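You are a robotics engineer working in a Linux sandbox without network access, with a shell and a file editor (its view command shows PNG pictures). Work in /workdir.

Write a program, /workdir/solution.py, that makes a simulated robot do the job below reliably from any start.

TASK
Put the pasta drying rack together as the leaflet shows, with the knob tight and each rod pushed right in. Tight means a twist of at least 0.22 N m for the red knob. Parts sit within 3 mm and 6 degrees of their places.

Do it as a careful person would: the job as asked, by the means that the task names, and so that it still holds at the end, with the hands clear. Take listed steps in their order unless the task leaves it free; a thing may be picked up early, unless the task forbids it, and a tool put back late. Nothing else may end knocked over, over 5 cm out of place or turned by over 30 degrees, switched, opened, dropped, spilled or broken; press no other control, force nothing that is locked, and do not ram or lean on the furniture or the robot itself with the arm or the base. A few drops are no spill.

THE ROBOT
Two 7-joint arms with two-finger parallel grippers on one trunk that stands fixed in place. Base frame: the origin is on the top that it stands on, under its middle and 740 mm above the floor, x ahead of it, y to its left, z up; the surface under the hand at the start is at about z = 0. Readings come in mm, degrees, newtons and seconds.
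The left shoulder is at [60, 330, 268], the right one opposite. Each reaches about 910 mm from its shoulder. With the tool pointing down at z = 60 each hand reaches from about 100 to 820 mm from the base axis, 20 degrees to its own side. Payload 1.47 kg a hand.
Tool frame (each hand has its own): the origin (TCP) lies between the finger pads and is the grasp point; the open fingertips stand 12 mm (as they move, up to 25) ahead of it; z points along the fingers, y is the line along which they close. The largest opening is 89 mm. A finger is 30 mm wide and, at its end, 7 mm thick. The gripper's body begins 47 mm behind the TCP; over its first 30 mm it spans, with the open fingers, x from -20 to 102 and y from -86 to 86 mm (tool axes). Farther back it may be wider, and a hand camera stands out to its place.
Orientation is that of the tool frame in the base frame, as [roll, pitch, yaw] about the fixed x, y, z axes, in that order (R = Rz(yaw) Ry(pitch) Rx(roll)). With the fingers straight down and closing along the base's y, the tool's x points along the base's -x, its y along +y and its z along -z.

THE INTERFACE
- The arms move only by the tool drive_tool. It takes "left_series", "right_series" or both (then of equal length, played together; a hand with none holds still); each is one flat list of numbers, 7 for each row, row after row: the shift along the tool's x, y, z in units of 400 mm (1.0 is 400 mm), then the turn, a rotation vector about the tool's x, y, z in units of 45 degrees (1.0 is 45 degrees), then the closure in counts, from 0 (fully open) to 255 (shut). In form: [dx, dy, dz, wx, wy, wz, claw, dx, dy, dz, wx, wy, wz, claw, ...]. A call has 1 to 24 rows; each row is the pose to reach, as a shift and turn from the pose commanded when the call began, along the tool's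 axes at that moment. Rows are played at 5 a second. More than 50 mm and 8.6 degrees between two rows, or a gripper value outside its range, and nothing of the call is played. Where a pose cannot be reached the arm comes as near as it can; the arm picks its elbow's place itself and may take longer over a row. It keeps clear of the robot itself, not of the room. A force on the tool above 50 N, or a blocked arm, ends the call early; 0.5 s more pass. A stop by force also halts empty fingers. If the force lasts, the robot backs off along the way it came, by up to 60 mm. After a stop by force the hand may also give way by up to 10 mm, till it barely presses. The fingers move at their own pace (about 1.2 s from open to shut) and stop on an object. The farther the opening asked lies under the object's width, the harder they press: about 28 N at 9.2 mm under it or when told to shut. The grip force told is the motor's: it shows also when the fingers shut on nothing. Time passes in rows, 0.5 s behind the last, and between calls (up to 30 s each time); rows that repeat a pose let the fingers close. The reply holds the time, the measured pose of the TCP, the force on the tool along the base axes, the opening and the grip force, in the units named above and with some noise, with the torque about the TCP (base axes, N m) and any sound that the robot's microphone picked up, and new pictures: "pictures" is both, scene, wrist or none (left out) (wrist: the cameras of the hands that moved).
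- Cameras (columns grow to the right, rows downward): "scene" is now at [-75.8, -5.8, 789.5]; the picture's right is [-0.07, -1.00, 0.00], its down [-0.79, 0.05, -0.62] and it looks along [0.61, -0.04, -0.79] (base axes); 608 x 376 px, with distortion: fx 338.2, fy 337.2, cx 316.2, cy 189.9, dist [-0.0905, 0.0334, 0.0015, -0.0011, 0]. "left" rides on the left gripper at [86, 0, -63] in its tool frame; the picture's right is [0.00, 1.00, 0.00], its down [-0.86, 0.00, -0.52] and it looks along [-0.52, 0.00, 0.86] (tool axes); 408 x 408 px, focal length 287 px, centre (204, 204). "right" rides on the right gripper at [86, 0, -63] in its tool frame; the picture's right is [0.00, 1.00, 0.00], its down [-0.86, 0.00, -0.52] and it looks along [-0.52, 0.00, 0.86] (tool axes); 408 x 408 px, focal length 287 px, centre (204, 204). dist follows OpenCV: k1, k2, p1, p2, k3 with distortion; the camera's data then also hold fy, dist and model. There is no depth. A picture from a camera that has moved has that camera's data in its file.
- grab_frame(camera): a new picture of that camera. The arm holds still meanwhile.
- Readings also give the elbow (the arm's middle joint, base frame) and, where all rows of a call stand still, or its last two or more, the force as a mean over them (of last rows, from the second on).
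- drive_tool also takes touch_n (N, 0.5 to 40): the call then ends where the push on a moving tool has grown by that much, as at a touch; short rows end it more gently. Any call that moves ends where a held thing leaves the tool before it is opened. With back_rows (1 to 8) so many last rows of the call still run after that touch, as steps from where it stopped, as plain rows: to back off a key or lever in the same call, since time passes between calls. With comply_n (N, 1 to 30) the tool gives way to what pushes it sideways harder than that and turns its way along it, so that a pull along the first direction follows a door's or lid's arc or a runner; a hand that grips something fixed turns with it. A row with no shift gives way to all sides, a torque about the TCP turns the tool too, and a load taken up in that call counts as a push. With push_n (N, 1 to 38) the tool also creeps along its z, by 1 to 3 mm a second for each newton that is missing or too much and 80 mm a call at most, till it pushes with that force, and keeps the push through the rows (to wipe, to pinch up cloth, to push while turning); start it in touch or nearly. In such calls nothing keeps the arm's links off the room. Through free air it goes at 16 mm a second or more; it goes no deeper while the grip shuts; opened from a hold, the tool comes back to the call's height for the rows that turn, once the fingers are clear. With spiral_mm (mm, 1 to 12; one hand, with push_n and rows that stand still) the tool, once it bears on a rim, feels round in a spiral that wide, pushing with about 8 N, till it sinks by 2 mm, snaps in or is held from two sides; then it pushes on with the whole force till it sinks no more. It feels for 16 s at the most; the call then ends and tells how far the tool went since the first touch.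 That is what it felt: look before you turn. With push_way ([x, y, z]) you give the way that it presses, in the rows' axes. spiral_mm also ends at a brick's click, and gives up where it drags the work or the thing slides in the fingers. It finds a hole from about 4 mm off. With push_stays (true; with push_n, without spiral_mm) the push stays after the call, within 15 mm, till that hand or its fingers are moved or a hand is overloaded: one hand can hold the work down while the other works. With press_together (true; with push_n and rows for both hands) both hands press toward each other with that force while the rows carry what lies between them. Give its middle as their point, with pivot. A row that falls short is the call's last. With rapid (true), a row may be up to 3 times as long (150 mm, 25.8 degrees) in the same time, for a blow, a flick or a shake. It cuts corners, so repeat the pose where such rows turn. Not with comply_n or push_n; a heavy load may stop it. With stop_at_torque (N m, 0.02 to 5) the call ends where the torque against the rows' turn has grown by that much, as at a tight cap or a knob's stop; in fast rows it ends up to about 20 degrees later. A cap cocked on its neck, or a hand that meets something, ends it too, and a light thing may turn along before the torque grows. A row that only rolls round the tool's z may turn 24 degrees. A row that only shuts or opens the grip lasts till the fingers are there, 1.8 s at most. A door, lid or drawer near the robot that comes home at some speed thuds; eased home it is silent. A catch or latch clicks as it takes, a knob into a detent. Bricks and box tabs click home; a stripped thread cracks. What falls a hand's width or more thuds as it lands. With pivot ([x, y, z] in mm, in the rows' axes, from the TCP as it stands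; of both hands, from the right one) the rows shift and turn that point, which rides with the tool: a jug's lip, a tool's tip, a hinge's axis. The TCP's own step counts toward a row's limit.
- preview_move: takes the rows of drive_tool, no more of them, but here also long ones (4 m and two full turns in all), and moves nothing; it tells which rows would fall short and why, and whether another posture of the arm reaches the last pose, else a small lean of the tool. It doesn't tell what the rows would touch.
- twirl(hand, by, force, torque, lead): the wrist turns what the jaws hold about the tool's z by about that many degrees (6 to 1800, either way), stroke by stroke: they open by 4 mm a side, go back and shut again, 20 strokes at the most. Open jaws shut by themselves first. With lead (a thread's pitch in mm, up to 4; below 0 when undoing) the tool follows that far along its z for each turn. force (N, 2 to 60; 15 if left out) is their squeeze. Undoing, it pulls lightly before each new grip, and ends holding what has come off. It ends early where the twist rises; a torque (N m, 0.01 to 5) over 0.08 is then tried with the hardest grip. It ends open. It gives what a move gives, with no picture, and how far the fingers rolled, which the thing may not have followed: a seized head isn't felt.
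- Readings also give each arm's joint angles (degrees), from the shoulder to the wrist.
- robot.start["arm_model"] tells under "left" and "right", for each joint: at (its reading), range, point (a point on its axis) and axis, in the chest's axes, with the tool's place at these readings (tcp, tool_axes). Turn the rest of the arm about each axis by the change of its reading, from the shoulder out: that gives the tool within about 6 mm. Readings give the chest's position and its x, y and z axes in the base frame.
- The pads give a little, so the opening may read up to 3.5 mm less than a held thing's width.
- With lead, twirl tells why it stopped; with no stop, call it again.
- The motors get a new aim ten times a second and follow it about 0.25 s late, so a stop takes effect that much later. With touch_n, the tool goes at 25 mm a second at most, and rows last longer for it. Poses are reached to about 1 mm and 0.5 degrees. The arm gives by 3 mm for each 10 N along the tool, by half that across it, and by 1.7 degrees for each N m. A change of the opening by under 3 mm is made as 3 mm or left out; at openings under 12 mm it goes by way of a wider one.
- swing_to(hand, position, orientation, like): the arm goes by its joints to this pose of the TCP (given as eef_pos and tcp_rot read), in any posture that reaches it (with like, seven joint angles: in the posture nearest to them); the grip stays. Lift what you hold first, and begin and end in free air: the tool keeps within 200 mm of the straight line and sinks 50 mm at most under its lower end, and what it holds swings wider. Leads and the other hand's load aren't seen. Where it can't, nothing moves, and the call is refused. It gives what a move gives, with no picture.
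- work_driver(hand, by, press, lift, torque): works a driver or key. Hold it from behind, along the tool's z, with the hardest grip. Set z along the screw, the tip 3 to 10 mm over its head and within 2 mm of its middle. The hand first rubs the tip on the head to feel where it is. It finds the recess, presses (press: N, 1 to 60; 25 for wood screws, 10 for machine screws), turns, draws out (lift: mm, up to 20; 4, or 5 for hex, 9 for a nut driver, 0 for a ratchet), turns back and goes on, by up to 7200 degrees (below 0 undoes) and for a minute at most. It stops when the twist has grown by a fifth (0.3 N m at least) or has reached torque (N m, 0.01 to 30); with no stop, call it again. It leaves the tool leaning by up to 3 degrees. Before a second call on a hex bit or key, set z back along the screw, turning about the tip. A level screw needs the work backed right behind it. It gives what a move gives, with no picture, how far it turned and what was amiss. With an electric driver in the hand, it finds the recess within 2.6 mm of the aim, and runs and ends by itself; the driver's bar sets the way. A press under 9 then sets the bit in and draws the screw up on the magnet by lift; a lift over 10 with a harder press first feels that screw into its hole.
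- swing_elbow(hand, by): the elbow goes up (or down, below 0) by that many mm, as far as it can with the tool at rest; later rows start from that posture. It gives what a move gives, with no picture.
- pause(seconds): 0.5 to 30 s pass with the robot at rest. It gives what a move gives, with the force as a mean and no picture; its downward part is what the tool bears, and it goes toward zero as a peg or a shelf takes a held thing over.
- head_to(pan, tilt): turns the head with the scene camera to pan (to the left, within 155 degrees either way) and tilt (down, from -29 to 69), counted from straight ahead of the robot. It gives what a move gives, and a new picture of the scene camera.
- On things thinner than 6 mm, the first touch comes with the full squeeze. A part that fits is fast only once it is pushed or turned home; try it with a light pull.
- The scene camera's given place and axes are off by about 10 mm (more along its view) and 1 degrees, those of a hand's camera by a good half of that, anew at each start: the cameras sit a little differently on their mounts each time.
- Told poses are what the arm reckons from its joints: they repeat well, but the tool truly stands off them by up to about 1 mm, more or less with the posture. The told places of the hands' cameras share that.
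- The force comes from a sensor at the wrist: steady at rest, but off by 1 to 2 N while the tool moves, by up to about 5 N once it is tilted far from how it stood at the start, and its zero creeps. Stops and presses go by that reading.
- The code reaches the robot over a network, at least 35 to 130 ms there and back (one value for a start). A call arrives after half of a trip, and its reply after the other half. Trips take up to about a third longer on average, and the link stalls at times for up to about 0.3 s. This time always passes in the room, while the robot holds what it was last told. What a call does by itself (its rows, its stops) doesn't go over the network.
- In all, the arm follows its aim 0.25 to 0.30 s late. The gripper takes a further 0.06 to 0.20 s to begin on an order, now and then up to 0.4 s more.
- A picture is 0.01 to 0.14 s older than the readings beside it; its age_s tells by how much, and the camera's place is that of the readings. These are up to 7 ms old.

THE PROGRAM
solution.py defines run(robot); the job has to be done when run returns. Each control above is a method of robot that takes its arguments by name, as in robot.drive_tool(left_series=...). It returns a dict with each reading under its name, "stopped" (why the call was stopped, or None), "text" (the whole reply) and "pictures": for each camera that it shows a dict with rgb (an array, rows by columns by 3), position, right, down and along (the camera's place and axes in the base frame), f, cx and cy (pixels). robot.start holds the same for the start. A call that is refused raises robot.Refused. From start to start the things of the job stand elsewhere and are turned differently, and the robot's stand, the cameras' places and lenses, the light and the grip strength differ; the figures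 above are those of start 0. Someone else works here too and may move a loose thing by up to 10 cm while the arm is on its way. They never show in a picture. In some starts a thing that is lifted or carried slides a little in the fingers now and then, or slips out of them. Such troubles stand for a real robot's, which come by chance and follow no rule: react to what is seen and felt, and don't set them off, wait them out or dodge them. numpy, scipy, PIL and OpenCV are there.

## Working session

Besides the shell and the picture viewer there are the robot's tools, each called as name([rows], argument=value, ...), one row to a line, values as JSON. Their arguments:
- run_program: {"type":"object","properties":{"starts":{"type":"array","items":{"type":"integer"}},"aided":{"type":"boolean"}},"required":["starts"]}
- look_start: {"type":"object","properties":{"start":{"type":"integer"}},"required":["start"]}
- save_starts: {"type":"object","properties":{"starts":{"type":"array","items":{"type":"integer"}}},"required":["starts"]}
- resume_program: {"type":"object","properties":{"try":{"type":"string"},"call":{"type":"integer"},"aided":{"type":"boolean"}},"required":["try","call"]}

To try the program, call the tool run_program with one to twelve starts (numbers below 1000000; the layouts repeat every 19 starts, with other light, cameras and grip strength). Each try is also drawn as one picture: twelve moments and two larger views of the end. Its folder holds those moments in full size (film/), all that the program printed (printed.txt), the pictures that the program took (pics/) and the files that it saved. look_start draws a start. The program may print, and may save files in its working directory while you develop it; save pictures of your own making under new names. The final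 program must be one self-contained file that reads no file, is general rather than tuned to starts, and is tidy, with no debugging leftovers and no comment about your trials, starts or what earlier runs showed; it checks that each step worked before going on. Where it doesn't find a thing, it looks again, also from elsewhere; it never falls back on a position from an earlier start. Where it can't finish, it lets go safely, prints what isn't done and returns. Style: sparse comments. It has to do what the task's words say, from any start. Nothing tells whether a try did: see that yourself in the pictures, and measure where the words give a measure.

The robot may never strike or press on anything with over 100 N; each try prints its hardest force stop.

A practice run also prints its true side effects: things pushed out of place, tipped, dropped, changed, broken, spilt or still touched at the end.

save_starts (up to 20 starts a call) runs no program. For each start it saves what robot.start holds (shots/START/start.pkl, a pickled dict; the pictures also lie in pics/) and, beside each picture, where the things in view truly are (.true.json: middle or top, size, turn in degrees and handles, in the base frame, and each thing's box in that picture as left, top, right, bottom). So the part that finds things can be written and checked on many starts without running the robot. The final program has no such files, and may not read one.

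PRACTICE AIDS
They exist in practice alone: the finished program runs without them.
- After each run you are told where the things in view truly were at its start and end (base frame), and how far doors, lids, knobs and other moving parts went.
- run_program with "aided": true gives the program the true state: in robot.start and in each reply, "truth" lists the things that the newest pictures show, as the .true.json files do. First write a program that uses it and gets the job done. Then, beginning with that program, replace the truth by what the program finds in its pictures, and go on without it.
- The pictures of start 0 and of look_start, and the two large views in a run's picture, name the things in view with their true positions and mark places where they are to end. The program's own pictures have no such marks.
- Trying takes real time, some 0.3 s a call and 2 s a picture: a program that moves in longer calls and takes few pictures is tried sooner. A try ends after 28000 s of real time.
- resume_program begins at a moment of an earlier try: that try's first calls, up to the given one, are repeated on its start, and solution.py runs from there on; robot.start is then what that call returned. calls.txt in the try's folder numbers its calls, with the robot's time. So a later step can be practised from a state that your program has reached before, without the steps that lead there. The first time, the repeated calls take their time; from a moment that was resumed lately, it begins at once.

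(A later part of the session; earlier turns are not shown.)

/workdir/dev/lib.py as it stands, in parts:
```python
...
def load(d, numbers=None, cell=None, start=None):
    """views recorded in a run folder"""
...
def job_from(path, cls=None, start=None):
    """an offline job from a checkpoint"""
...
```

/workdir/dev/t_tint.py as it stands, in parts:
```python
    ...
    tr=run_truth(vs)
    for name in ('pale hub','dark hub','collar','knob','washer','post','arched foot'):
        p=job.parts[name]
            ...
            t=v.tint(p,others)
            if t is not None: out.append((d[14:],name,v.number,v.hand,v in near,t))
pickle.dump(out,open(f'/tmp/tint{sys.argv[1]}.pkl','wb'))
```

```bash
cd /workdir/dev; head -20 ../runs/049_start96/notes.txt | cut -c1-160; cat > /tmp/a.py <<'E'
from lib import *
d='/workdir/runs/049_start96'
job=job_from(d+'/cp_01.pkl')
for n,p in job.parts.items():
    if p.T is not None and 'rod' not in n: print(n,p.T[:3,3],p.T[:3,2])
E
cp /tmp/a.py ./_a.py; OMP_NUM_THREADS=1 python3 _a.py; python3 - <<'E'
import pickle,numpy as np
np.set_printoptions(precision=2,suppress=True,linewidth=200)
o=pickle.load(open('/tmp/tint0.pkl','rb'))+pickle.load(open('/tmp/tint1.pkl','rb'))
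runs=sorted({x[0] for x in o})
for r in runs:
    s=r
    for name in ('pale hub','dark hub','post'):
        T=[x[5] for x in o if x[0]==r and x[1]==name and x[4]]
        if T:
            m=np.median(T,0); s+=f' | {m[0]:5.2f} {m[1]:5.2f} ry {m[0]-m[1]:5.2f} L {m[2]:5.2f}'
    print(s)
E
```

```text
[0 v0] == 0 finding the parts t=0 real=0 cpu=1 rss=87
[1 v1] leaflet 0.89 [294.2   -2.68   0.16]
[26 v11] calibration [0.84 0.87 0.9  0.76 0.7  0.83 0.51 0.35 0.49 0.3  0.42 0.74]
[31 v13] slots [np.float64(0.38), np.float64(0.66), np.float64(0.83), np.float64(0.79), np.float64(0.77), np.float64(0.75), np.float64(0.72), np.float64(0.72), 
[31 v13] arched foot 0.81
[31 v13] post 0.74
[31 v13] pale hub 0.74
[31 v13] dark hub 0
[31 v13] collar 0.87
[31 v13] washer 0.77
[31 v13] knob 0.77
[33 v14] leaflet close 0.79 [16.48  8.82 -0.02  0.02 -0.02  0.31]
[33 v14] == 1 placing the notched foot t=92 real=236 cpu=49 rss=256
[37 v16] find dark hub at [ 622.97 -139.03    0.18] 0.00
[41 v18] find dark hub at [618.31 160.94   0.29] 0.00
[45 v20] find dark hub at [ 627.17 -409.      0.09] 0.00
[49 v22] find dark hub at [614.12 430.9    0.39] 0.00
[53 v24] find dark hub at [ 423.   -142.13    0.12] 0.00
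[57 v26] find dark hub at [418.34 157.83   0.23] 0.00
[61 v28] find dark hub at [ 427.19 -412.1     0.02] 0.00
notched foot [556.15 122.62  -0.26] [ 0. -0.  1.]
arched foot [ 388.28 -280.65    9.34] [ 0.01 -0.    1.  ]
post [ 463.96 -395.72   34.24] [-0.  1.  0.]
pale hub [ 553.3  -275.6     9.53] [ 0. -0.  1.]
collar [490.48 -86.27   9.21] [ 0.02 -0.    1.  ]
washer [ 638.73 -320.81   16.9 ] [ 0.01 -0.    1.  ]
knob [ 660.82 -193.47    9.5 ] [-0.03 -0.01  1.  ]
035_start19 |  0.25  0.37 ry -0.12 L  0.14 |  0.33  0.26 ry  0.07 L -0.67 |  0.24  0.36 ry -0.12 L  0.18
035_start20 |  0.32  0.42 ry -0.09 L  0.07 |  0.39  0.32 ry  0.07 L -0.68 |  0.32  0.43 ry -0.11 L  0.27
035_start22 |  0.23  0.35 ry -0.12 L  0.06 |  0.28  0.27 ry  0.01 L -0.69 |  0.24  0.43 ry -0.19 L  0.14
035_start23 |  0.17  0.33 ry -0.16 L  0.20 |  0.29  0.21 ry  0.09 L -0.77 |  0.17  0.35 ry -0.18 L  0.19
035_start24 |  0.24  0.39 ry -0.15 L  0.12 |  0.27  0.27 ry -0.00 L -0.66 |  0.23  0.41 ry -0.17 L  0.12
035_start25 |  0.25  0.35 ry -0.10 L  0.03 |  0.37  0.37 ry  0.01 L -0.70 |  0.24  0.42 ry -0.17 L  0.27
035_start26 |  0.22  0.31 ry -0.09 L  0.04 |  0.24  0.18 ry  0.05 L -0.69 |  0.23  0.36 ry -0.13 L  0.16
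035_start27 |  0.26  0.40 ry -0.14 L  0.09 |  0.29  0.26 ry  0.04 L -0.69 |  0.22  0.34 ry -0.12 L  0.22
036_start29 |  0.30  0.42 ry -0.12 L  0.17 |  0.33  0.27 ry  0.06 L -0.69 |  0.30  0.43 ry -0.13 L  0.21
036_start30 |  0.28  0.40 ry -0.12 L  0.24 |  0.22  0.20 ry  0.03 L -0.64 |  0.25  0.40 ry -0.15 L  0.14
036_start31 |  0.29  0.42 ry -0.13 L  0.12 |  0.30  0.25 ry  0.05 L -0.69 |  0.27  0.39 ry -0.12 L  0.09
036_start33 |  0.22  0.33 ry -0.12 L  0.17 |  0.33  0.23 ry  0.10 L -0.63 |  0.21  0.36 ry -0.15 L  0.24
036_start34 |  0.25  0.30 ry -0.05 L -0.04 |  0.24  0.26 ry -0.02 L -0.69 |  0.23  0.39 ry -0.16 L  0.22
036_start35 |  0.15  0.30 ry -0.16 L  0.12 |  0.19  0.14 ry  0.05 L -0.61 |  0.16  0.31 ry -0.15 L  0.15
036_start36 |  0.19  0.26 ry -0.07 L  0.02 |  0.22  0.16 ry  0.05 L -0.63 |  0.22  0.33 ry -0.10 L  0.14
036_start37 |  0.11  0.33 ry -0.22 L  0.00 |  0.27  0.20 ry  0.07 L -0.60 |  0.13  0.35 ry -0.22 L  0.09
037_start38 |  0.30  0.39 ry -0.09 L  0.03 |  0.25  0.14 ry  0.11 L -0.66 |  0.26  0.31 ry -0.05 L  0.15
037_start39 |  0.27  0.33 ry -0.06 L  0.09 |  0.35  0.21 ry  0.14 L -0.72 |  0.26  0.34 ry -0.07 L  0.19
037_start40 |  0.19  0.32 ry -0.13 L  0.02 |  0.13  0.06 ry  0.08 L -0.44 |  0.19  0.31 ry -0.13 L  0.10
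037_start41 |  0.20  0.29 ry -0.09 L  0.05 |  0.23  0.20 ry  0.03 L -0.68 |  0.22  0.35 ry -0.12 L  0.07
037_start42 |  0.23  0.33 ry -0.10 L  0.24 |  0.28  0.18 ry  0.09 L -0.73 |  0.21  0.36 ry -0.14 L  0.27
037_start43 |  0.28  0.37 ry -0.10 L  0.12 |  0.38  0.31 ry  0.07 L -0.76 |  0.28  0.39 ry -0.12 L  0.15
037_start44 |  0.23  0.32 ry -0.10 L  0.04 |  0.26  0.18 ry  0.07 L -0.68 |  0.23  0.34 ry -0.11 L  0.14
037_start45 |  0.23  0.35 ry -0.12 L  0.04 |  0.27  0.19 ry  0.07 L -0.73 |  0.21  0.37 ry -0.16 L  0.11
037_start46 |  0.33  0.46 ry -0.13 L -0.07 |  0.35  0.28 ry  0.07 L -0.69 |  0.28  0.39 ry -0.10 L  0.13
038_start47 |  0.25  0.35 ry -0.10 L  0.10 |  0.29  0.25 ry  0.04 L -0.70 |  0.26  0.39 ry -0.13 L  0.22
038_start48 |  0.26  0.35 ry -0.09 L  0.11 |  0.25  0.20 ry  0.05 L -0.67 |  0.25  0.36 ry -0.11 L  0.20
038_start49 |  0.25  0.41 ry -0.16 L  0.17 |  0.29  0.22 ry  0.07 L -0.65 |  0.24  0.37 ry -0.14 L  0.12
038_start50 |  0.30  0.40 ry -0.11 L  0.25 |  0.33  0.25 ry  0.07 L -0.66 |  0.30  0.42 ry -0.12 L  0.16
038_start51 |  0.13  0.31 ry -0.19 L  0.16 |  0.22  0.19 ry  0.02 L -0.60 |  0.16  0.36 ry -0.20 L  0.07
038_start52 |  0.27  0.39 ry -0.12 L  0.15 |  0.39  0.32 ry  0.07 L -0.68 |  0.28  0.39 ry -0.11 L  0.17
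038_start53 |  0.26  0.42 ry -0.16 L  0.05 |  0.27  0.28 ry -0.01 L -0.68 |  0.23  0.40 ry -0.17 L  0.20
038_start54 |  0.22  0.32 ry -0.10 L  0.14 |  0.28  0.20 ry  0.08 L -0.68 |  0.23  0.35 ry -0.13 L  0.21
038_start55 |  0.29  0.37 ry -0.08 L  0.02 |  0.37  0.32 ry  0.05 L -0.71 |  0.27  0.43 ry -0.16 L  0.24
038_start56 |  0.18  0.31 ry -0.13 L  0.04 |  0.27  0.22 ry  0.05 L -0.61 |  0.19  0.36 ry -0.17 L  0.24
043_start57 |  0.29  0.47 ry -0.18 L  0.24 |  0.32  0.29 ry  0.02 L -0.74 |  0.28  0.46 ry -0.18 L  0.32
043_start58 |  0.18  0.37 ry -0.19 L  0.06 |  0.32  0.30 ry  0.02 L -0.64 |  0.19  0.37 ry -0.18 L  0.11
043_start59 |  0.35  0.46 ry -0.11 L  0.03 |  0.40  0.35 ry  0.04 L -0.69 |  0.33  0.44 ry -0.11 L  0.27
043_start60 |  0.27  0.34 ry -0.08 L  0.05 |  0.37  0.29 ry  0.08 L -0.77 |  0.27  0.41 ry -0.14 L  0.24
043_start61 |  0.29  0.38 ry -0.09 L  0.16 |  0.35  0.25 ry  0.10 L -0.79 |  0.26  0.34 ry -0.08 L  0.20
043_start62 |  0.14  0.22 ry -0.08 L  0.11 |  0.17  0.13 ry  0.04 L -0.73 |  0.18  0.35 ry -0.17 L  0.20
043_start63 |  0.17  0.26 ry -0.09 L  0.03 |  0.24  0.11 ry  0.12 L -0.68 |  0.17  0.29 ry -0.11 L  0.21
043_start64 |  0.34  0.46 ry -0.12 L  0.00 |  0.39  0.39 ry  0.01 L -0.75 |  0.34  0.49 ry -0.15 L  0.13
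043_start65 |  0.33  0.47 ry -0.13 L -0.17 |  0.34  0.29 ry  0.05 L -0.68 |  0.27  0.38 ry -0.10 L  0.22
043_start70 |  0.22  0.32 ry -0.10 L  0.12 |  0.27  0.18 ry  0.09 L -0.61 |  0.24  0.36 ry -0.11 L  0.10
047_start66 |  0.26  0.37 ry -0.11 L  0.04 |  0.28  0.26 ry  0.02 L -0.71 |  0.23  0.41 ry -0.17 L  0.30
047_start67 |  0.28  0.34 ry -0.06 L  0.16 |  0.32  0.23 ry  0.09 L -0.69 |  0.28  0.35 ry -0.07 L  0.21
047_start68 |  0.23  0.35 ry -0.12 L  0.14 |  0.24  0.12 ry  0.12 L -0.64 |  0.21  0.32 ry -0.12 L  0.12
047_start69 |  0.25  0.39 ry -0.14 L  0.02 |  0.27  0.22 ry  0.05 L -0.71 |  0.18  0.35 ry -0.18 L  0.13
047_start71 |  0.16  0.25 ry -0.09 L  0.22 |  0.20  0.09 ry  0.11 L -0.70 |  0.17  0.26 ry -0.10 L  0.27
047_start72 |  0.20  0.29 ry -0.09 L  0.13 |  0.29  0.19 ry  0.10 L -0.72 |  0.21  0.30 ry -0.10 L  0.19
047_start73 |  0.25  0.38 ry -0.13 L  0.08 |  0.37  0.30 ry  0.07 L -0.61 |  0.25  0.40 ry -0.15 L  0.22
047_start74 |  0.15  0.25 ry -0.10 L  0.02 |  0.23  0.13 ry  0.10 L -0.68 |  0.13  0.27 ry -0.14 L  0.22
047_start75 |  0.29  0.41 ry -0.12 L  0.06 |  0.32  0.26 ry  0.06 L -0.68 |  0.27  0.42 ry -0.15 L  0.13
047_start89 |  0.24  0.27 ry -0.04 L  0.21 |  0.30  0.16 ry  0.14 L -0.68 |  0.24  0.30 ry -0.06 L  0.20
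048_start68 |  0.23  0.35 ry -0.12 L  0.15 |  0.24  0.14 ry  0.10 L -0.64 |  0.21  0.32 ry -0.11 L  0.13
048_start76 |  0.25  0.38 ry -0.14 L  0.27 |  0.29  0.24 ry  0.05 L -0.64 |  0.23  0.39 ry -0.16 L  0.25
048_start77 |  0.27  0.36 ry -0.09 L  0.09 |  0.34  0.25 ry  0.09 L -0.75 |  0.27  0.38 ry -0.11 L  0.21
048_start78 |  0.30  0.46 ry -0.15 L  0.02 |  0.38  0.38 ry  0.00 L -0.75 |  0.30  0.47 ry -0.17 L  0.26
048_start79 |  0.28  0.48 ry -0.20 L  0.05 |  0.38  0.42 ry -0.05 L -0.72 |  0.28  0.51 ry -0.23 L  0.15
048_start80 |  0.25  0.37 ry -0.12 L  0.14 |  0.29  0.20 ry  0.09 L -0.72 |  0.24  0.34 ry -0.10 L  0.16
048_start81 |  0.23  0.37 ry -0.14 L  0.09 |  0.30  0.23 ry  0.07 L -0.67 |  0.24  0.39 ry -0.15 L  0.08
048_start82 |  0.23  0.26 ry -0.03 L  0.02 |  0.25  0.11 ry  0.14 L -0.65 |  0.25  0.31 ry -0.05 L  0.11
048_start83 |  0.24  0.40 ry -0.16 L  0.05 |  0.31  0.29 ry  0.02 L -0.68 |  0.24  0.42 ry -0.18 L  0.14
048_start84 |  0.29  0.43 ry -0.14 L -0.02 |  0.30  0.23 ry  0.06 L -0.71 |  0.20  0.35 ry -0.15 L  0.24
048_start85 |  0.23  0.37 ry -0.14 L  0.06 |  0.26  0.20 ry  0.06 L -0.64 |  0.23  0.38 ry -0.15 L  0.22
049_start108 |  0.17  0.29 ry -0.12 L  0.17 |  0.27  0.25 ry  0.02 L -0.73 |  0.18  0.33 ry -0.15 L  0.25
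049_start86 |  0.25  0.41 ry -0.16 L  0.16 |  0.32  0.33 ry -0.01 L -0.67 |  0.23  0.42 ry -0.18 L  0.18
049_start87 |  0.29  0.46 ry -0.17 L  0.25 |  0.22  0.13 ry  0.08 L -0.54 |  0.29  0.45 ry -0.16 L  0.21
049_start88 |  0.23  0.37 ry -0.14 L  0.15 |  0.27  0.24 ry  0.03 L -0.69 |  0.23  0.36 ry -0.13 L  0.08
049_start90 |  0.24  0.35 ry -0.11 L  0.16 |  0.30  0.24 ry  0.06 L -0.64 |  0.24  0.35 ry -0.10 L  0.14
049_start91 |  0.25  0.29 ry -0.04 L  0.08 |  0.26  0.19 ry  0.07 L -0.73 |  0.26  0.34 ry -0.08 L  0.37
049_start92 |  0.25  0.39 ry -0.14 L  0.15 |  0.31  0.23 ry  0.07 L -0.68 |  0.25  0.38 ry -0.13 L  0.21
049_start93 |  0.22  0.32 ry -0.10 L  0.01 |  0.29  0.19 ry  0.10 L -0.69 |  0.20  0.37 ry -0.16 L  0.20
049_start94 |  0.28  0.41 ry -0.13 L  0.03 |  0.37  0.33 ry  0.04 L -0.63 |  0.27  0.42 ry -0.16 L  0.14
049_start95 |  0.27  0.43 ry -0.17 L  0.13 |  0.26  0.29 ry -0.03 L -0.66 |  0.24  0.38 ry -0.14 L  0.17
049_start96 | -0.02  0.07 ry -0.09 L -0.65 | -0.12  0.19 ry -0.31 L  0.12
```

```bash
cd /workdir/dev; sed -i "s/'post','arched foot'):/'post','arched foot','notched foot'):/; s/v in near,t))/v in near,t,np.log(v.rgb[:300].reshape(-1,3).mean(0))))/" t_tint.py; export OMP_NUM_THREADS=1; (python3 t_tint.py 0 & python3 t_tint.py 1; wait)
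python3 - <<'E'
import pickle,numpy as np
np.set_printoptions(precision=2,suppress=True,linewidth=200)
o=pickle.load(open('/tmp/tint0.pkl','rb'))+pickle.load(open('/tmp/tint1.pkl','rb'))
runs=sorted({x[0] for x in o})
cast={}
for r in runs:
    for h in ('left','right'):
        T=np.array([x[5] for x in o if x[0]==r and x[1]=='notched foot' and x[3]==h and 5<=x[2]<=10])
        cast[r,h]=np.median(T,0)
C=np.array(list(cast.values())); print('foot r-g',np.percentile(C[:,0],[0,2,10,50,90,98,100]),'g-b',np.percentile(C[:,1],[0,2,10,50,90,98,100]),'ry',np.percentile(C[:,0]-C[:,1],[0,2,10,50,90,98,100]))
print(sorted(cast.items(),key=lambda k:k[1][0])[:4])
for x in o:
    if x[0]=='049_start96' and x[1] in('notched foot','knob','collar','post'): print(x[1:4],x[5],x[6])
for name in ('pale hub','dark hub','collar','knob','washer','post','arched foot'):
    T=np.array([x[5]-cast[x[0],x[3]]*[1,1,0] for x in o if x[1]==name and x[4]])
    print(name,len(T),'r-y',np.percentile(T[:,0]-T[:,1],[0,2,50,98,100]),'r',np.percentile(T[:,0],[0,2,50,98,100]),'light',np.percentile(T[:,2],[0,2,50,98,100]))
E
```

```text
/workdir/runs/049_start96 dark hub missing
foot r-g [-0.13  0.16  0.19  0.25  0.3   0.36  0.38] g-b [0.19 0.29 0.32 0.38 0.45 0.51 0.54] ry [-0.33 -0.2  -0.18 -0.13 -0.09 -0.07 -0.03]
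[(('049_start96', 'right'), array([-0.13,  0.19,  0.3 ])), (('047_start74', 'right'), array([0.14, 0.29, 0.34])), (('043_start62', 'left'), array([0.15, 0.33, 0.45])), (('036_start35', 'right'), array([0.16, 0.35, 0.26]))]
('collar', 2, 'right') [ 0.27 -0.04 -0.06] [4.92 5.04 4.91]
('collar', 3, 'left') [ 0.56  0.16 -0.09] [5.14 4.97 4.7 ]
('collar', 4, 'right') [ 0.26 -0.04 -0.14] [4.87 5.03 4.95]
('collar', 6, 'left') [ 0.72  0.3  -0.38] [5.15 4.98 4.67]
('collar', 12, 'right') [ 0.38  0.01 -0.13] [4.99 5.12 5.03]
('collar', 13, 'left') [ 0.57  0.15 -0.1 ] [5.2  5.08 4.89]
('knob', 2, 'right') [ 0.23 -0.06  0.08] [4.92 5.04 4.91]
('knob', 6, 'left') [ 0.7   0.23 -0.39] [5.15 4.98 4.67]
('knob', 12, 'right') [ 0.24 -0.05  0.03] [4.99 5.12 5.03]
('post', 2, 'right') [-0.12  0.16  0.08] [4.92 5.04 4.91]
('post', 6, 'left') [0.18 0.37 0.15] [5.15 4.98 4.67]
('post', 12, 'right') [-0.12  0.22  0.17] [4.99 5.12 5.03]
('notched foot', 1, 'left') [0.18 0.35 0.31] [5.28 5.11 4.81]
('notched foot', 3, 'left') [0.17 0.36 0.32] [5.14 4.97 4.7 ]
('notched foot', 4, 'right') [-0.14  0.18  0.3 ] [4.87 5.03 4.95]
('notched foot', 5, 'left') [0.17 0.36 0.26] [5.18 4.99 4.66]
('notched foot', 6, 'left') [0.19 0.35 0.19] [5.15 4.98 4.67]
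('notched foot', 7, 'left') [0.18 0.38 0.35] [5.28 5.09 4.73]
('notched foot', 8, 'right') [-0.14  0.16  0.3 ] [4.79 4.92 4.78]
('notched foot', 9, 'right') [-0.1   0.21  0.01] [4.87 4.97 4.8 ]
('notched foot', 10, 'right') [-0.13  0.19  0.4 ] [4.97 5.09 4.95]
('notched foot', 11, 'left') [0.18 0.36 0.3 ] [5.19 5.02 4.74]
pale hub 202 r-y [-0.12 -0.05  0.02  0.18  0.24] r [-0.1  -0.09 -0.    0.09  0.16] light [-0.93 -0.36  0.06  0.27  0.34]
dark hub 224 r-y [0.08 0.13 0.2  0.25 0.27] r [-0.12 -0.08  0.04  0.15  0.23] light [-1.22 -1.05 -0.69 -0.44 -0.34]
collar 214 r-y [0.32 0.43 0.63 0.75 0.78] r [0.08 0.12 0.39 0.6  0.64] light [-0.82 -0.48 -0.07  0.18  0.32]
knob 212 r-y [0.49 0.53 0.66 0.75 0.86] r [0.13 0.32 0.41 0.61 0.68] light [-0.73 -0.59 -0.08  0.15  0.22]
washer 218 r-y [-0.59 -0.5  -0.36  0.15  0.35] r [-0.3  -0.25 -0.02  0.12  0.27] light [-0.68 -0.55 -0.03  0.28  0.38]
post 223 r-y [-0.16 -0.04  0.    0.07  0.12] r [-0.14 -0.07 -0.01  0.01  0.02] light [0.01 0.03 0.17 0.35 0.39]
arched foot 228 r-y [-0.06 -0.05 -0.    0.03  0.11] r [-0.05 -0.02  0.01  0.04  0.06] light [0.04 0.1  0.24 0.43 0.56]
```

save_starts(starts=[1000,1001,1002,1003,1004,1005,1006,1007,1008,1009,1010,1011,1012,1013,1014,1015,1016,1017,1018,1019])

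```text
shots/1000: start.pkl, pics/000_scene.true.json, pics/000_right.true.json, pics/000_left.true.json
shots/1001: start.pkl, pics/000_scene.true.json, pics/000_right.true.json, pics/000_left.true.json
shots/1002: start.pkl, pics/000_scene.true.json, pics/000_right.true.json, pics/000_left.true.json
shots/1003: start.pkl, pics/000_scene.true.json, pics/000_right.true.json, pics/000_left.true.json
shots/1004: start.pkl, pics/000_scene.true.json, pics/000_right.true.json, pics/000_left.true.json
shots/1005: start.pkl, pics/000_scene.true.json, pics/000_right.true.json, pics/000_left.true.json
shots/1006: start.pkl, pics/000_scene.true.json, pics/000_right.true.json, pics/000_left.true.json
shots/1007: start.pkl, pics/000_scene.true.json, pics/000_right.true.json, pics/000_left.true.json
shots/1008: start.pkl, pics/000_scene.true.json, pics/000_right.true.json, pics/000_left.true.json
shots/1009: start.pkl, pics/000_scene.true.json, pics/000_right.true.json, pics/000_left.true.json
shots/1010: start.pkl, pics/000_scene.true.json, pics/000_right.true.json, pics/000_left.true.json
shots/1011: start.pkl, pics/000_scene.true.json, pics/000_right.true.json, pics/000_left.true.json
shots/1012: start.pkl, pics/000_scene.true.json, pics/000_right.true.json, pics/000_left.true.json
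shots/1013: start.pkl, pics/000_scene.true.json, pics/000_right.true.json, pics/000_left.true.json
shots/1014: start.pkl, pics/000_scene.true.json, pics/000_right.true.json, pics/000_left.true.json
shots/1015: start.pkl, pics/000_scene.true.json, pics/000_right.true.json, pics/000_left.true.json
shots/1016: start.pkl, pics/000_scene.true.json, pics/000_right.true.json, pics/000_left.true.json
shots/1017: start.pkl, pics/000_scene.true.json, pics/000_right.true.json, pics/000_left.true.json
shots/1018: start.pkl, pics/000_scene.true.json, pics/000_right.true.json, pics/000_left.true.json
shots/1019: start.pkl, pics/000_scene.true.json, pics/000_right.true.json, pics/000_left.true.json
```

```bash
cd /workdir; grep -n "colour\|tint\|search(" src/*.py | cut -c1-170; sed -n 1,110p src/e_arm.py
```

```text
src/c_vision.py:127:    def tint(self, body, scenery):
src/f_parts.py:9:    def __init__(self, name, shape, colour, rests, twins, grasps, flips=()):
src/f_parts.py:11:        self.colour, self.rests, self.twins, self.grasps = colour, rests, twins, grasps
src/f_parts.py:55:def colour_of(views, body, scenery):
src/f_parts.py:56:    tints = [tint for tint in (view.tint(body, scenery) for view in views) if tint is not None]
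src/f_parts.py:57:    if not tints:
src/f_parts.py:59:    red, yellow, light = np.median(tints, 0)
src/f_parts.py:93:def search(part, views, ground, scenery, slack=(0.7, 0.12), keep=8, sure=0.74, least=0.6):
src/f_parts.py:99:            if overlaps(part, others) or colour_of(near, part, others) != part.colour:
src/h_survey.py:75:            if search(foot, [view], Ground([view], self.area, 3, [self.leaflet]), [self.leaflet], (6, 0.5), 3):
src/h_survey.py:132:                score = search(part, views, grounds[3 if part.shape.radius > 100 else 2], self.bodies)
src/h_survey.py:192:            score = search(part, views, Ground(views, [spot - 260, spot + 260], 2, loose, self.trays), self.bodies)
# ---------------------------------------------------------------- the arms

OPEN = 88.8
HAND_CAMERA = shift(86.2, 0, -63.5) @ turn(EY, -31.2) @ turn(EZ, 90)
HAND_LENS = {'f': 287.0, 'cx': 204, 'cy': 204, 'rgb': np.empty((408, 408, 0))}


def gripper_balls(width, closing_to=None):
    """Balls (x, y, z, radius) in the tool frame. The fingertips advance as they close."""
    tip, balls = finger_tip(width if closing_to is None else closing_to), []
    for k in (1, -1):
        balls += [(x, k * (width / 2 + 3.5), tip - z, 4.5) for x in (-11, -4, 4, 11) for z in (4.5, 12)]
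        balls += [(x, k * (width / 2 + 7), tip - z, 8) for x in (-7.5, 7.5) for z in (21, 33)]
        balls += [(0, k * (width / 2 + 14), tip - 52, 17), (0, k * (width / 2 + 20), -68, 22)]
        balls += [(0, k * 18, -69, 22), (11, k * 28, -58, 11), (-11, k * 28, -58, 11), (0, k * 14, -108, 42)]
    camera, back = [(86, 0, -74, 24), (64, 0, -104, 18)], [(-45, 0, -92, 18), (-45, 0, -109, 18), (0, 46, -180, 14)]
    return np.array(balls + [(0, 0, -69, 22), (0, 0, -145, 42)] + camera + back)


class Arm:
    def __init__(self, cell, hand):
        self.cell, self.hand = cell, hand
        self.chain = Chain(cell.state, hand)
        self.claw, self.trail = 0, []

    def read(self, name):
        return np.array(self.cell.state[f'{self.hand}_{name}'], float)

    @property
    def T(self):
        return pose(Rotation.from_euler('xyz', self.read('tcp_rot'), degrees=True).as_matrix(), self.read('eef_pos'))

    @property
    def q(self):
        return self.read('joint angles')

    @property
    def width(self):
        return float(self.read('width'))

    @property
    def force(self):
        return self.read('contact_force')

    @property
    def other(self):
        return self.cell.arms[HANDS[self.hand == 'left']]

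    @property
    def load(self):
        return next((b for b in self.cell.bodies if b.hand == self.hand), None)

    def distance(self, body):
        return np.linalg.norm(body.T[:3, 3] - self.chain.shoulder)

    # -------- room to move

    def balls(self, q, tool=None):
        """Centres (posture, ball, xyz) and radii of the arm and of the balls that its tool carries."""
        L = self.chain.links(q)
        links = L[:, self.chain.balls[:, 0].astype(int)]
        arm = np.einsum('nkij,kj->nki', links[..., :3, :3], self.chain.balls[:, 1:4]) + links[..., :3, 3]
        tool = gripper_balls(self.width) if tool is None else tool
        T = L[:, 6] @ self.chain.tool
        hand = tool[:, :3] @ T[:, :3, :3].transpose(0, 2, 1) + T[:, None, :3, 3]
        return np.concatenate([arm, hand], 1), np.r_[self.chain.balls[:, 4], tool[:, 3]]

    def laden(self):
        """The balls of the gripper and of what it holds."""
        tool = gripper_balls(self.width)
        if self.load is None:
            return tool
        points = apply(self.load.T, self.load.shape.skin)
        points = points[np.unique(np.round(points / 9), axis=0, return_index=True)[1]]
        return np.r_[tool, np.c_[points, np.full(len(points), 2.0)]]

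    def room(self, tool=None, skip=(), other=None, floor=0.0):
        """A function that gives each posture's least distance from the things, the table and the other arm.

        The other arm counts in the postures `other`; by default, as it stands."""
        tools, tool = self.cell.tools, self.laden() if tool is None else tool
        things = [b for b in self.cell.bodies if b.hand != self.hand and b not in skip and not (b.hand and other is not None)]
        tree = cKDTree(np.concatenate([apply(b.at(tools), b.shape.skin) for b in things] + [FIXTURES]))
        far = np.array([[0, 0, 1e4, 0]])
        for q in [self.other.q] if other is None else other:
            centres, radii = self.other.balls(q, None if self.other.load in skip else self.other.laden())
            far = np.r_[far, np.c_[centres[0], radii]]

        def clearance(q):
            centres, radii = self.balls(q, tool)
            radii[:len(self.chain.balls)] += 10
            free = np.minimum(tree.query(centres, distance_upper_bound=120)[0], centres[..., 2] - floor) - radii
            robot = np.array([(cdist(c, far[:, :3]) - far[:, 3]).min(1) for c in centres]) - radii
            return np.minimum(np.minimum(free, robot - 12).min(1), 50)
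        return clearance

    def seeds(self, T):
        chain = self.chain
        aim = -chain.side * heading(T[:3, 3] - 200 * T[:3, 2] - chain.shoulder)
        shapes = [(0, 15, 0), (70, -25, -60), (120, -45, -95), (-25, 35, 30), (25, 30, -35)]
        if self.cell.dither:
            shapes += [(a, -60 if abs(a) > 90 else 30, -a) for a in self.cell.rng.uniform(-175, 175, 8)]
        return np.array([self.q] + [(aim + a, b, c, 105, 0, 70, 0) for a, b, c in shapes])

    def postures(self, routes, costs, clearance, margin=8.0, travel=1.0):
        """For routes (lists of tool poses) the postures that follow them: (cost, route number, postures), best first."""
        routes = np.array(routes)
        q = np.concatenate([self.seeds(route[0]) for route in routes])
        number = np.repeat(np.arange(len(routes)), len(q) // len(routes))
        q = self.chain.solve(routes[number, 0], q, 14, True)[0]
```

save_starts(starts=[1020,1021,1022,1023,1024,1025,1026,1027,1028,1029,1030,1031,1032,1033,1034,1035,1036,1037,1038,1039])

```text
shots/1020: start.pkl, pics/000_scene.true.json, pics/000_right.true.json, pics/000_left.true.json
shots/1021: start.pkl, pics/000_scene.true.json, pics/000_right.true.json, pics/000_left.true.json
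shots/1022: start.pkl, pics/000_scene.true.json, pics/000_right.true.json, pics/000_left.true.json
shots/1023: start.pkl, pics/000_scene.true.json, pics/000_right.true.json, pics/000_left.true.json
shots/1024: start.pkl, pics/000_scene.true.json, pics/000_right.true.json, pics/000_left.true.json
shots/1025: start.pkl, pics/000_scene.true.json, pics/000_right.true.json, pics/000_left.true.json
shots/1026: start.pkl, pics/000_scene.true.json, pics/000_right.true.json, pics/000_left.true.json
shots/1027: start.pkl, pics/000_scene.true.json, pics/000_right.true.json, pics/000_left.true.json
shots/1028: start.pkl, pics/000_scene.true.json, pics/000_right.true.json, pics/000_left.true.json
shots/1029: start.pkl, pics/000_scene.true.json, pics/000_right.true.json, pics/000_left.true.json
shots/1030: start.pkl, pics/000_scene.true.json, pics/000_right.true.json, pics/000_left.true.json
shots/1031: start.pkl, pics/000_scene.true.json, pics/000_right.true.json, pics/000_left.true.json
shots/1032: start.pkl, pics/000_scene.true.json, pics/000_right.true.json, pics/000_left.true.json
shots/1033: start.pkl, pics/000_scene.true.json, pics/000_right.true.json, pics/000_left.true.json
shots/1034: start.pkl, pics/000_scene.true.json, pics/000_right.true.json, pics/000_left.true.json
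shots/1035: start.pkl, pics/000_scene.true.json, pics/000_right.true.json, pics/000_left.true.json
shots/1036: start.pkl, pics/000_scene.true.json, pics/000_right.true.json, pics/000_left.true.json
shots/1037: start.pkl, pics/000_scene.true.json, pics/000_right.true.json, pics/000_left.true.json
shots/1038: start.pkl, pics/000_scene.true.json, pics/000_right.true.json, pics/000_left.true.json
shots/1039: start.pkl, pics/000_scene.true.json, pics/000_right.true.json, pics/000_left.true.json
```

save_starts(starts=[1040,1041,1042,1043,1044,1045,1046,1047,1048,1049,1050,1051,1052,1053,1054,1055,1056,1057,1058,1059])

```text
shots/1040: start.pkl, pics/000_scene.true.json, pics/000_right.true.json, pics/000_left.true.json
shots/1041: start.pkl, pics/000_scene.true.json, pics/000_right.true.json, pics/000_left.true.json
shots/1042: start.pkl, pics/000_scene.true.json, pics/000_right.true.json, pics/000_left.true.json
shots/1043: start.pkl, pics/000_scene.true.json, pics/000_right.true.json, pics/000_left.true.json
shots/1044: start.pkl, pics/000_scene.true.json, pics/000_right.true.json, pics/000_left.true.json
shots/1045: start.pkl, pics/000_scene.true.json, pics/000_right.true.json, pics/000_left.true.json
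shots/1046: start.pkl, pics/000_scene.true.json, pics/000_right.true.json, pics/000_left.true.json
shots/1047: start.pkl, pics/000_scene.true.json, pics/000_right.true.json, pics/000_left.true.json
shots/1048: start.pkl, pics/000_scene.true.json, pics/000_right.true.json, pics/000_left.true.json
shots/1049: start.pkl, pics/000_scene.true.json, pics/000_right.true.json, pics/000_left.true.json
shots/1050: start.pkl, pics/000_scene.true.json, pics/000_right.true.json, pics/000_left.true.json
shots/1051: start.pkl, pics/000_scene.true.json, pics/000_right.true.json, pics/000_left.true.json
shots/1052: start.pkl, pics/000_scene.true.json, pics/000_right.true.json, pics/000_left.true.json
shots/1053: start.pkl, pics/000_scene.true.json, pics/000_right.true.json, pics/000_left.true.json
shots/1054: start.pkl, pics/000_scene.true.json, pics/000_right.true.json, pics/000_left.true.json
shots/1055: start.pkl, pics/000_scene.true.json, pics/000_right.true.json, pics/000_left.true.json
shots/1056: start.pkl, pics/000_scene.true.json, pics/000_right.true.json, pics/000_left.true.json
shots/1057: start.pkl, pics/000_scene.true.json, pics/000_right.true.json, pics/000_left.true.json
shots/1058: start.pkl, pics/000_scene.true.json, pics/000_right.true.json, pics/000_left.true.json
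shots/1059: start.pkl, pics/000_scene.true.json, pics/000_right.true.json, pics/000_left.true.json
```

save_starts(starts=[1060,1061,1062,1063,1064,1065,1066,1067,1068,1069,1070,1071,1072,1073,1074,1075,1076,1077,1078,1079])

```text
shots/1060: start.pkl, pics/000_scene.true.json, pics/000_right.true.json, pics/000_left.true.json
shots/1061: start.pkl, pics/000_scene.true.json, pics/000_right.true.json, pics/000_left.true.json
shots/1062: start.pkl, pics/000_scene.true.json, pics/000_right.true.json, pics/000_left.true.json
shots/1063: start.pkl, pics/000_scene.true.json, pics/000_right.true.json, pics/000_left.true.json
shots/1064: start.pkl, pics/000_scene.true.json, pics/000_right.true.json, pics/000_left.true.json
shots/1065: start.pkl, pics/000_scene.true.json, pics/000_right.true.json, pics/000_left.true.json
shots/1066: start.pkl, pics/000_scene.true.json, pics/000_right.true.json, pics/000_left.true.json
shots/1067: start.pkl, pics/000_scene.true.json, pics/000_right.true.json, pics/000_left.true.json
shots/1068: start.pkl, pics/000_scene.true.json, pics/000_right.true.json, pics/000_left.true.json
shots/1069: start.pkl, pics/000_scene.true.json, pics/000_right.true.json, pics/000_left.true.json
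shots/1070: start.pkl, pics/000_scene.true.json, pics/000_right.true.json, pics/000_left.true.json
shots/1071: start.pkl, pics/000_scene.true.json, pics/000_right.true.json, pics/000_left.true.json
shots/1072: start.pkl, pics/000_scene.true.json, pics/000_right.true.json, pics/000_left.true.json
shots/1073: start.pkl, pics/000_scene.true.json, pics/000_right.true.json, pics/000_left.true.json
shots/1074: start.pkl, pics/000_scene.true.json, pics/000_right.true.json, pics/000_left.true.json
shots/1075: start.pkl, pics/000_scene.true.json, pics/000_right.true.json, pics/000_left.true.json
shots/1076: start.pkl, pics/000_scene.true.json, pics/000_right.true.json, pics/000_left.true.json
shots/1077: start.pkl, pics/000_scene.true.json, pics/000_right.true.json, pics/000_left.true.json
shots/1078: start.pkl, pics/000_scene.true.json, pics/000_right.true.json, pics/000_left.true.json
shots/1079: start.pkl, pics/000_scene.true.json, pics/000_right.true.json, pics/000_left.true.json
```

save_starts(starts=[1080,1081,1082,1083,1084,1085,1086,1087,1088,1089,1090,1091,1092,1093,1094,1095,1096,1097,1098,1099])

```text
shots/1080: start.pkl, pics/000_scene.true.json, pics/000_right.true.json, pics/000_left.true.json
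shots/1081: start.pkl, pics/000_scene.true.json, pics/000_right.true.json, pics/000_left.true.json
shots/1082: start.pkl, pics/000_scene.true.json, pics/000_right.true.json, pics/000_left.true.json
shots/1083: start.pkl, pics/000_scene.true.json, pics/000_right.true.json, pics/000_left.true.json
shots/1084: start.pkl, pics/000_scene.true.json, pics/000_right.true.json, pics/000_left.true.json
shots/1085: start.pkl, pics/000_scene.true.json, pics/000_right.true.json, pics/000_left.true.json
shots/1086: start.pkl, pics/000_scene.true.json, pics/000_right.true.json, pics/000_left.true.json
shots/1087: start.pkl, pics/000_scene.true.json, pics/000_right.true.json, pics/000_left.true.json
shots/1088: start.pkl, pics/000_scene.true.json, pics/000_right.true.json, pics/000_left.true.json
shots/1089: start.pkl, pics/000_scene.true.json, pics/000_right.true.json, pics/000_left.true.json
shots/1090: start.pkl, pics/000_scene.true.json, pics/000_right.true.json, pics/000_left.true.json
shots/1091: start.pkl, pics/000_scene.true.json, pics/000_right.true.json, pics/000_left.true.json
shots/1092: start.pkl, pics/000_scene.true.json, pics/000_right.true.json, pics/000_left.true.json
shots/1093: start.pkl, pics/000_scene.true.json, pics/000_right.true.json, pics/000_left.true.json
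shots/1094: start.pkl, pics/000_scene.true.json, pics/000_right.true.json, pics/000_left.true.json
shots/1095: start.pkl, pics/000_scene.true.json, pics/000_right.true.json, pics/000_left.true.json
shots/1096: start.pkl, pics/000_scene.true.json, pics/000_right.true.json, pics/000_left.true.json
shots/1097: start.pkl, pics/000_scene.true.json, pics/000_right.true.json, pics/000_left.true.json
shots/1098: start.pkl, pics/000_scene.true.json, pics/000_right.true.json, pics/000_left.true.json
shots/1099: start.pkl, pics/000_scene.true.json, pics/000_right.true.json, pics/000_left.true.json
```

```bash
cd /workdir/dev; cat > t_cams.py <<'E'
"""picture statistics of the saved starts, to see how the cameras vary"""
import pickle, glob, numpy as np, cv2, sys
np.set_printoptions(precision=2,suppress=True,linewidth=200)
rows=[]
def stats(rgb):
    f=rgb.astype(np.float32); g=f.mean(2)
    m=np.log(f.reshape(-1,3).mean(0)+1)
    hp=g-cv2.GaussianBlur(g,(0,0),1.2)
    noise=np.percentile(np.abs(hp),30)/0.385
    e=lambda s: np.percentile(np.hypot(*np.gradient(cv2.GaussianBlur(g,(0,0),s))),99.5)
    return [m[0]-m[1],m[1]-m[2],g.mean(),np.percentile(g,1),np.percentile(g,99),(f.max(2)>253).mean(),noise,e(0.6)/e(2.5)]
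for d in sorted(glob.glob('/workdir/shots/*')):
    s=pickle.load(open(d+'/start.pkl','rb'))
    for c,p in s['pictures'].items(): rows.append((int(d.split('/')[-1]),c,stats(np.asarray(p['rgb']))))
names='rg gb mean p1 p99 clip noise sharp'.split()
for cam in (('scene',),('left','right')):
    R=[r for r in rows if r[1] in cam]; X=np.array([r[2] for r in R]); print(cam,len(R))
    for k,n in enumerate(names):
        o=np.argsort(X[:,k])
        print(f' {n:6s}',np.percentile(X[:,k],[10,50,90]),'low',[f'{R[i][0]}{R[i][1][0]}:{X[i,k]:.2f}' for i in o[:4]],'high',[f'{R[i][0]}{R[i][1][0]}:{X[i,k]:.2f}' for i in o[::-1][:4]])
E
python3 t_cams.py
```

```text
('scene',) 119
 rg     [0.08 0.12 0.17] low ['1010s:0.02', '1065s:0.04', '1090s:0.05', '1008s:0.05'] high ['1068s:0.22', '15s:0.21', '1070s:0.20', '1071s:0.20']
 gb     [0.08 0.12 0.18] low ['1065s:0.04', '1010s:0.05', '1045s:0.05', '1076s:0.05'] high ['15s:0.23', '1081s:0.22', '1068s:0.22', '6s:0.21']
 mean   [ 96.65 110.58 133.64] low ['1095s:84.63', '8s:86.93', '1014s:87.86', '1008s:89.13'] high ['1091s:157.91', '1052s:145.73', '1093s:145.39', '1s:140.41']
 p1     [ 4.67  7.   11.07] low ['1095s:3.67', '1038s:4.00', '8s:4.00', '1035s:4.00'] high ['1093s:14.67', '1091s:13.33', '1052s:13.33', '1056s:13.00']
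 p99    [197.93 220.33 251.2 ] low ['1014s:166.33', '1095s:170.67', '1035s:173.00', '1008s:174.00'] high ['7s:255.00', '1093s:255.00', '1091s:255.00', '1082s:255.00']
 clip   [0.   0.   0.02] low ['1008s:0.00', '1019s:0.00', '1021s:0.00', '1025s:0.00'] high ['1091s:0.15', '1s:0.09', '1052s:0.08', '1093s:0.05']
 noise  [1.4  1.77 2.62] low ['1040s:1.21', '1096s:1.24', '1077s:1.25', '1010s:1.31'] high ['1078s:3.13', '1031s:2.92', '1076s:2.90', '16s:2.87']
 sharp  [2.22 2.46 2.69] low ['1074s:2.10', '1005s:2.13', '1060s:2.14', '1087s:2.14'] high ['1033s:2.96', '1091s:2.82', '11s:2.77', '14s:2.75']
('left', 'right') 238
 rg     [0.16 0.21 0.27] low ['1011r:0.10', '1071r:0.10', '1025l:0.10', '1010r:0.10'] high ['1020r:0.35', '1068l:0.32', '1081r:0.32', '1048r:0.32']
 gb     [0.23 0.28 0.36] low ['1084l:0.16', '1011r:0.16', '1084r:0.17', '1095l:0.17'] high ['1081r:0.45', '1068l:0.41', '6r:0.41', '1068r:0.40']
 mean   [ 74.73  91.27 107.98] low ['1073l:64.13', '1078r:65.12', '1069l:67.56', '1038r:69.78'] high ['1056r:124.18', '1037r:120.78', '1052l:120.45', '1093l:118.94']
 p1     [3.23 5.   7.67] low ['1073l:1.33', '1055l:2.00', '1074r:2.00', '1078r:2.00'] high ['1r:11.67', '1018l:11.33', '1l:11.33', '17l:10.67']
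 p99    [163.67 193.83 229.33] low ['1073l:139.00', '1078r:139.67', '1003r:144.00', '1049l:149.00'] high ['1012l:253.33', '1094r:251.67', '1052l:245.00', '1075l:244.33']
 clip   [0.   0.   0.01] low ['0l:0.00', '10l:0.00', '1000r:0.00', '1004l:0.00'] high ['1052l:0.09', '1r:0.07', '1094r:0.06', '15r:0.06']
 noise  [0.99 1.43 2.17] low ['1055r:0.77', '1085l:0.82', '1086l:0.83', '1029l:0.88'] high ['1049r:2.68', '1010l:2.57', '1048r:2.54', '9l:2.52']
 sharp  [2.28 2.66 3.06] low ['1042r:2.02', '1051r:2.05', '1088r:2.05', '1006l:2.10'] high ['1077r:3.54', '1024l:3.39', '0r:3.35', '1016r:3.29']
```

save_starts(starts=[96])

```text
shots/96: start.pkl, pics/000_scene.true.json, pics/000_right.true.json, pics/000_left.true.json
```

```bash
cd /workdir/dev; cat > _a.py <<'E'
import pickle, glob, numpy as np
np.set_printoptions(precision=2,suppress=True,linewidth=200)
s=pickle.load(open('/workdir/shots/96/start.pkl','rb'))
def m(rgb):
    x=np.log(np.asarray(rgb)[:300].reshape(-1,3).mean(0)+1); return np.array([x[0]-x[1],x[1]-x[2],x.mean()])
for c,p in s['pictures'].items(): print(c,m(p['rgb']))
# the cast over time, per camera, in every recorded run
for d in sorted(glob.glob('/workdir/runs/04[3789]*'))+sorted(glob.glob('/workdir/runs/03[5678]*')):
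    X={'left':[],'right':[]}
    for f in sorted(glob.glob(d+'/v*.pkl'))[::3]:
        r=pickle.load(open(f,'rb'))
        if r['hand']: X[r['hand']].append(m(r['picture']['rgb']))
    for h,x in X.items():
        x=np.array(x)
        if len(x) and (x[:,0].min()<0.03 or x[:,0].max()>0.42 or x[:,1].max()>0.55 or x[:,1].min()<0.05): print(d[14:],h,len(x),'rg',x[:,0].min().round(2),x[:,0].max().round(2),'gb',x[:,1].min().round(2),x[:,1].max().round(2))
E
OMP_NUM_THREADS=1 python3 _a.py
```

```text
scene [0.07 0.1  4.96]
right [-0.13  0.12  4.96]
left [0.16 0.26 5.04]
043_start57 left 37 rg 0.1 0.34 gb 0.16 0.55
043_start57 right 37 rg 0.13 0.34 gb 0.21 0.55
043_start59 left 45 rg 0.21 0.42 gb 0.2 0.58
043_start62 left 34 rg -0.0 0.19 gb 0.06 0.37
043_start64 left 36 rg 0.17 0.43 gb 0.19 0.62
047_start68 right 29 rg 0.06 0.24 gb 0.05 0.36
047_start71 left 35 rg 0.06 0.17 gb 0.01 0.19
047_start71 right 37 rg 0.02 0.21 gb 0.02 0.3
047_start89 left 37 rg 0.02 0.2 gb 0.02 0.29
048_start68 right 36 rg 0.06 0.24 gb 0.05 0.35
048_start79 left 36 rg 0.19 0.4 gb 0.22 0.61
049_start91 left 35 rg 0.04 0.18 gb 0.04 0.28
049_start96 right 21 rg -0.17 -0.09 gb 0.07 0.17
035_start22 right 36 rg 0.03 0.25 gb 0.09 0.42
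035_start23 left 28 rg 0.05 0.23 gb 0.03 0.29
035_start23 right 32 rg 0.04 0.2 gb 0.03 0.36
037_start39 left 39 rg 0.08 0.3 gb 0.03 0.4
```

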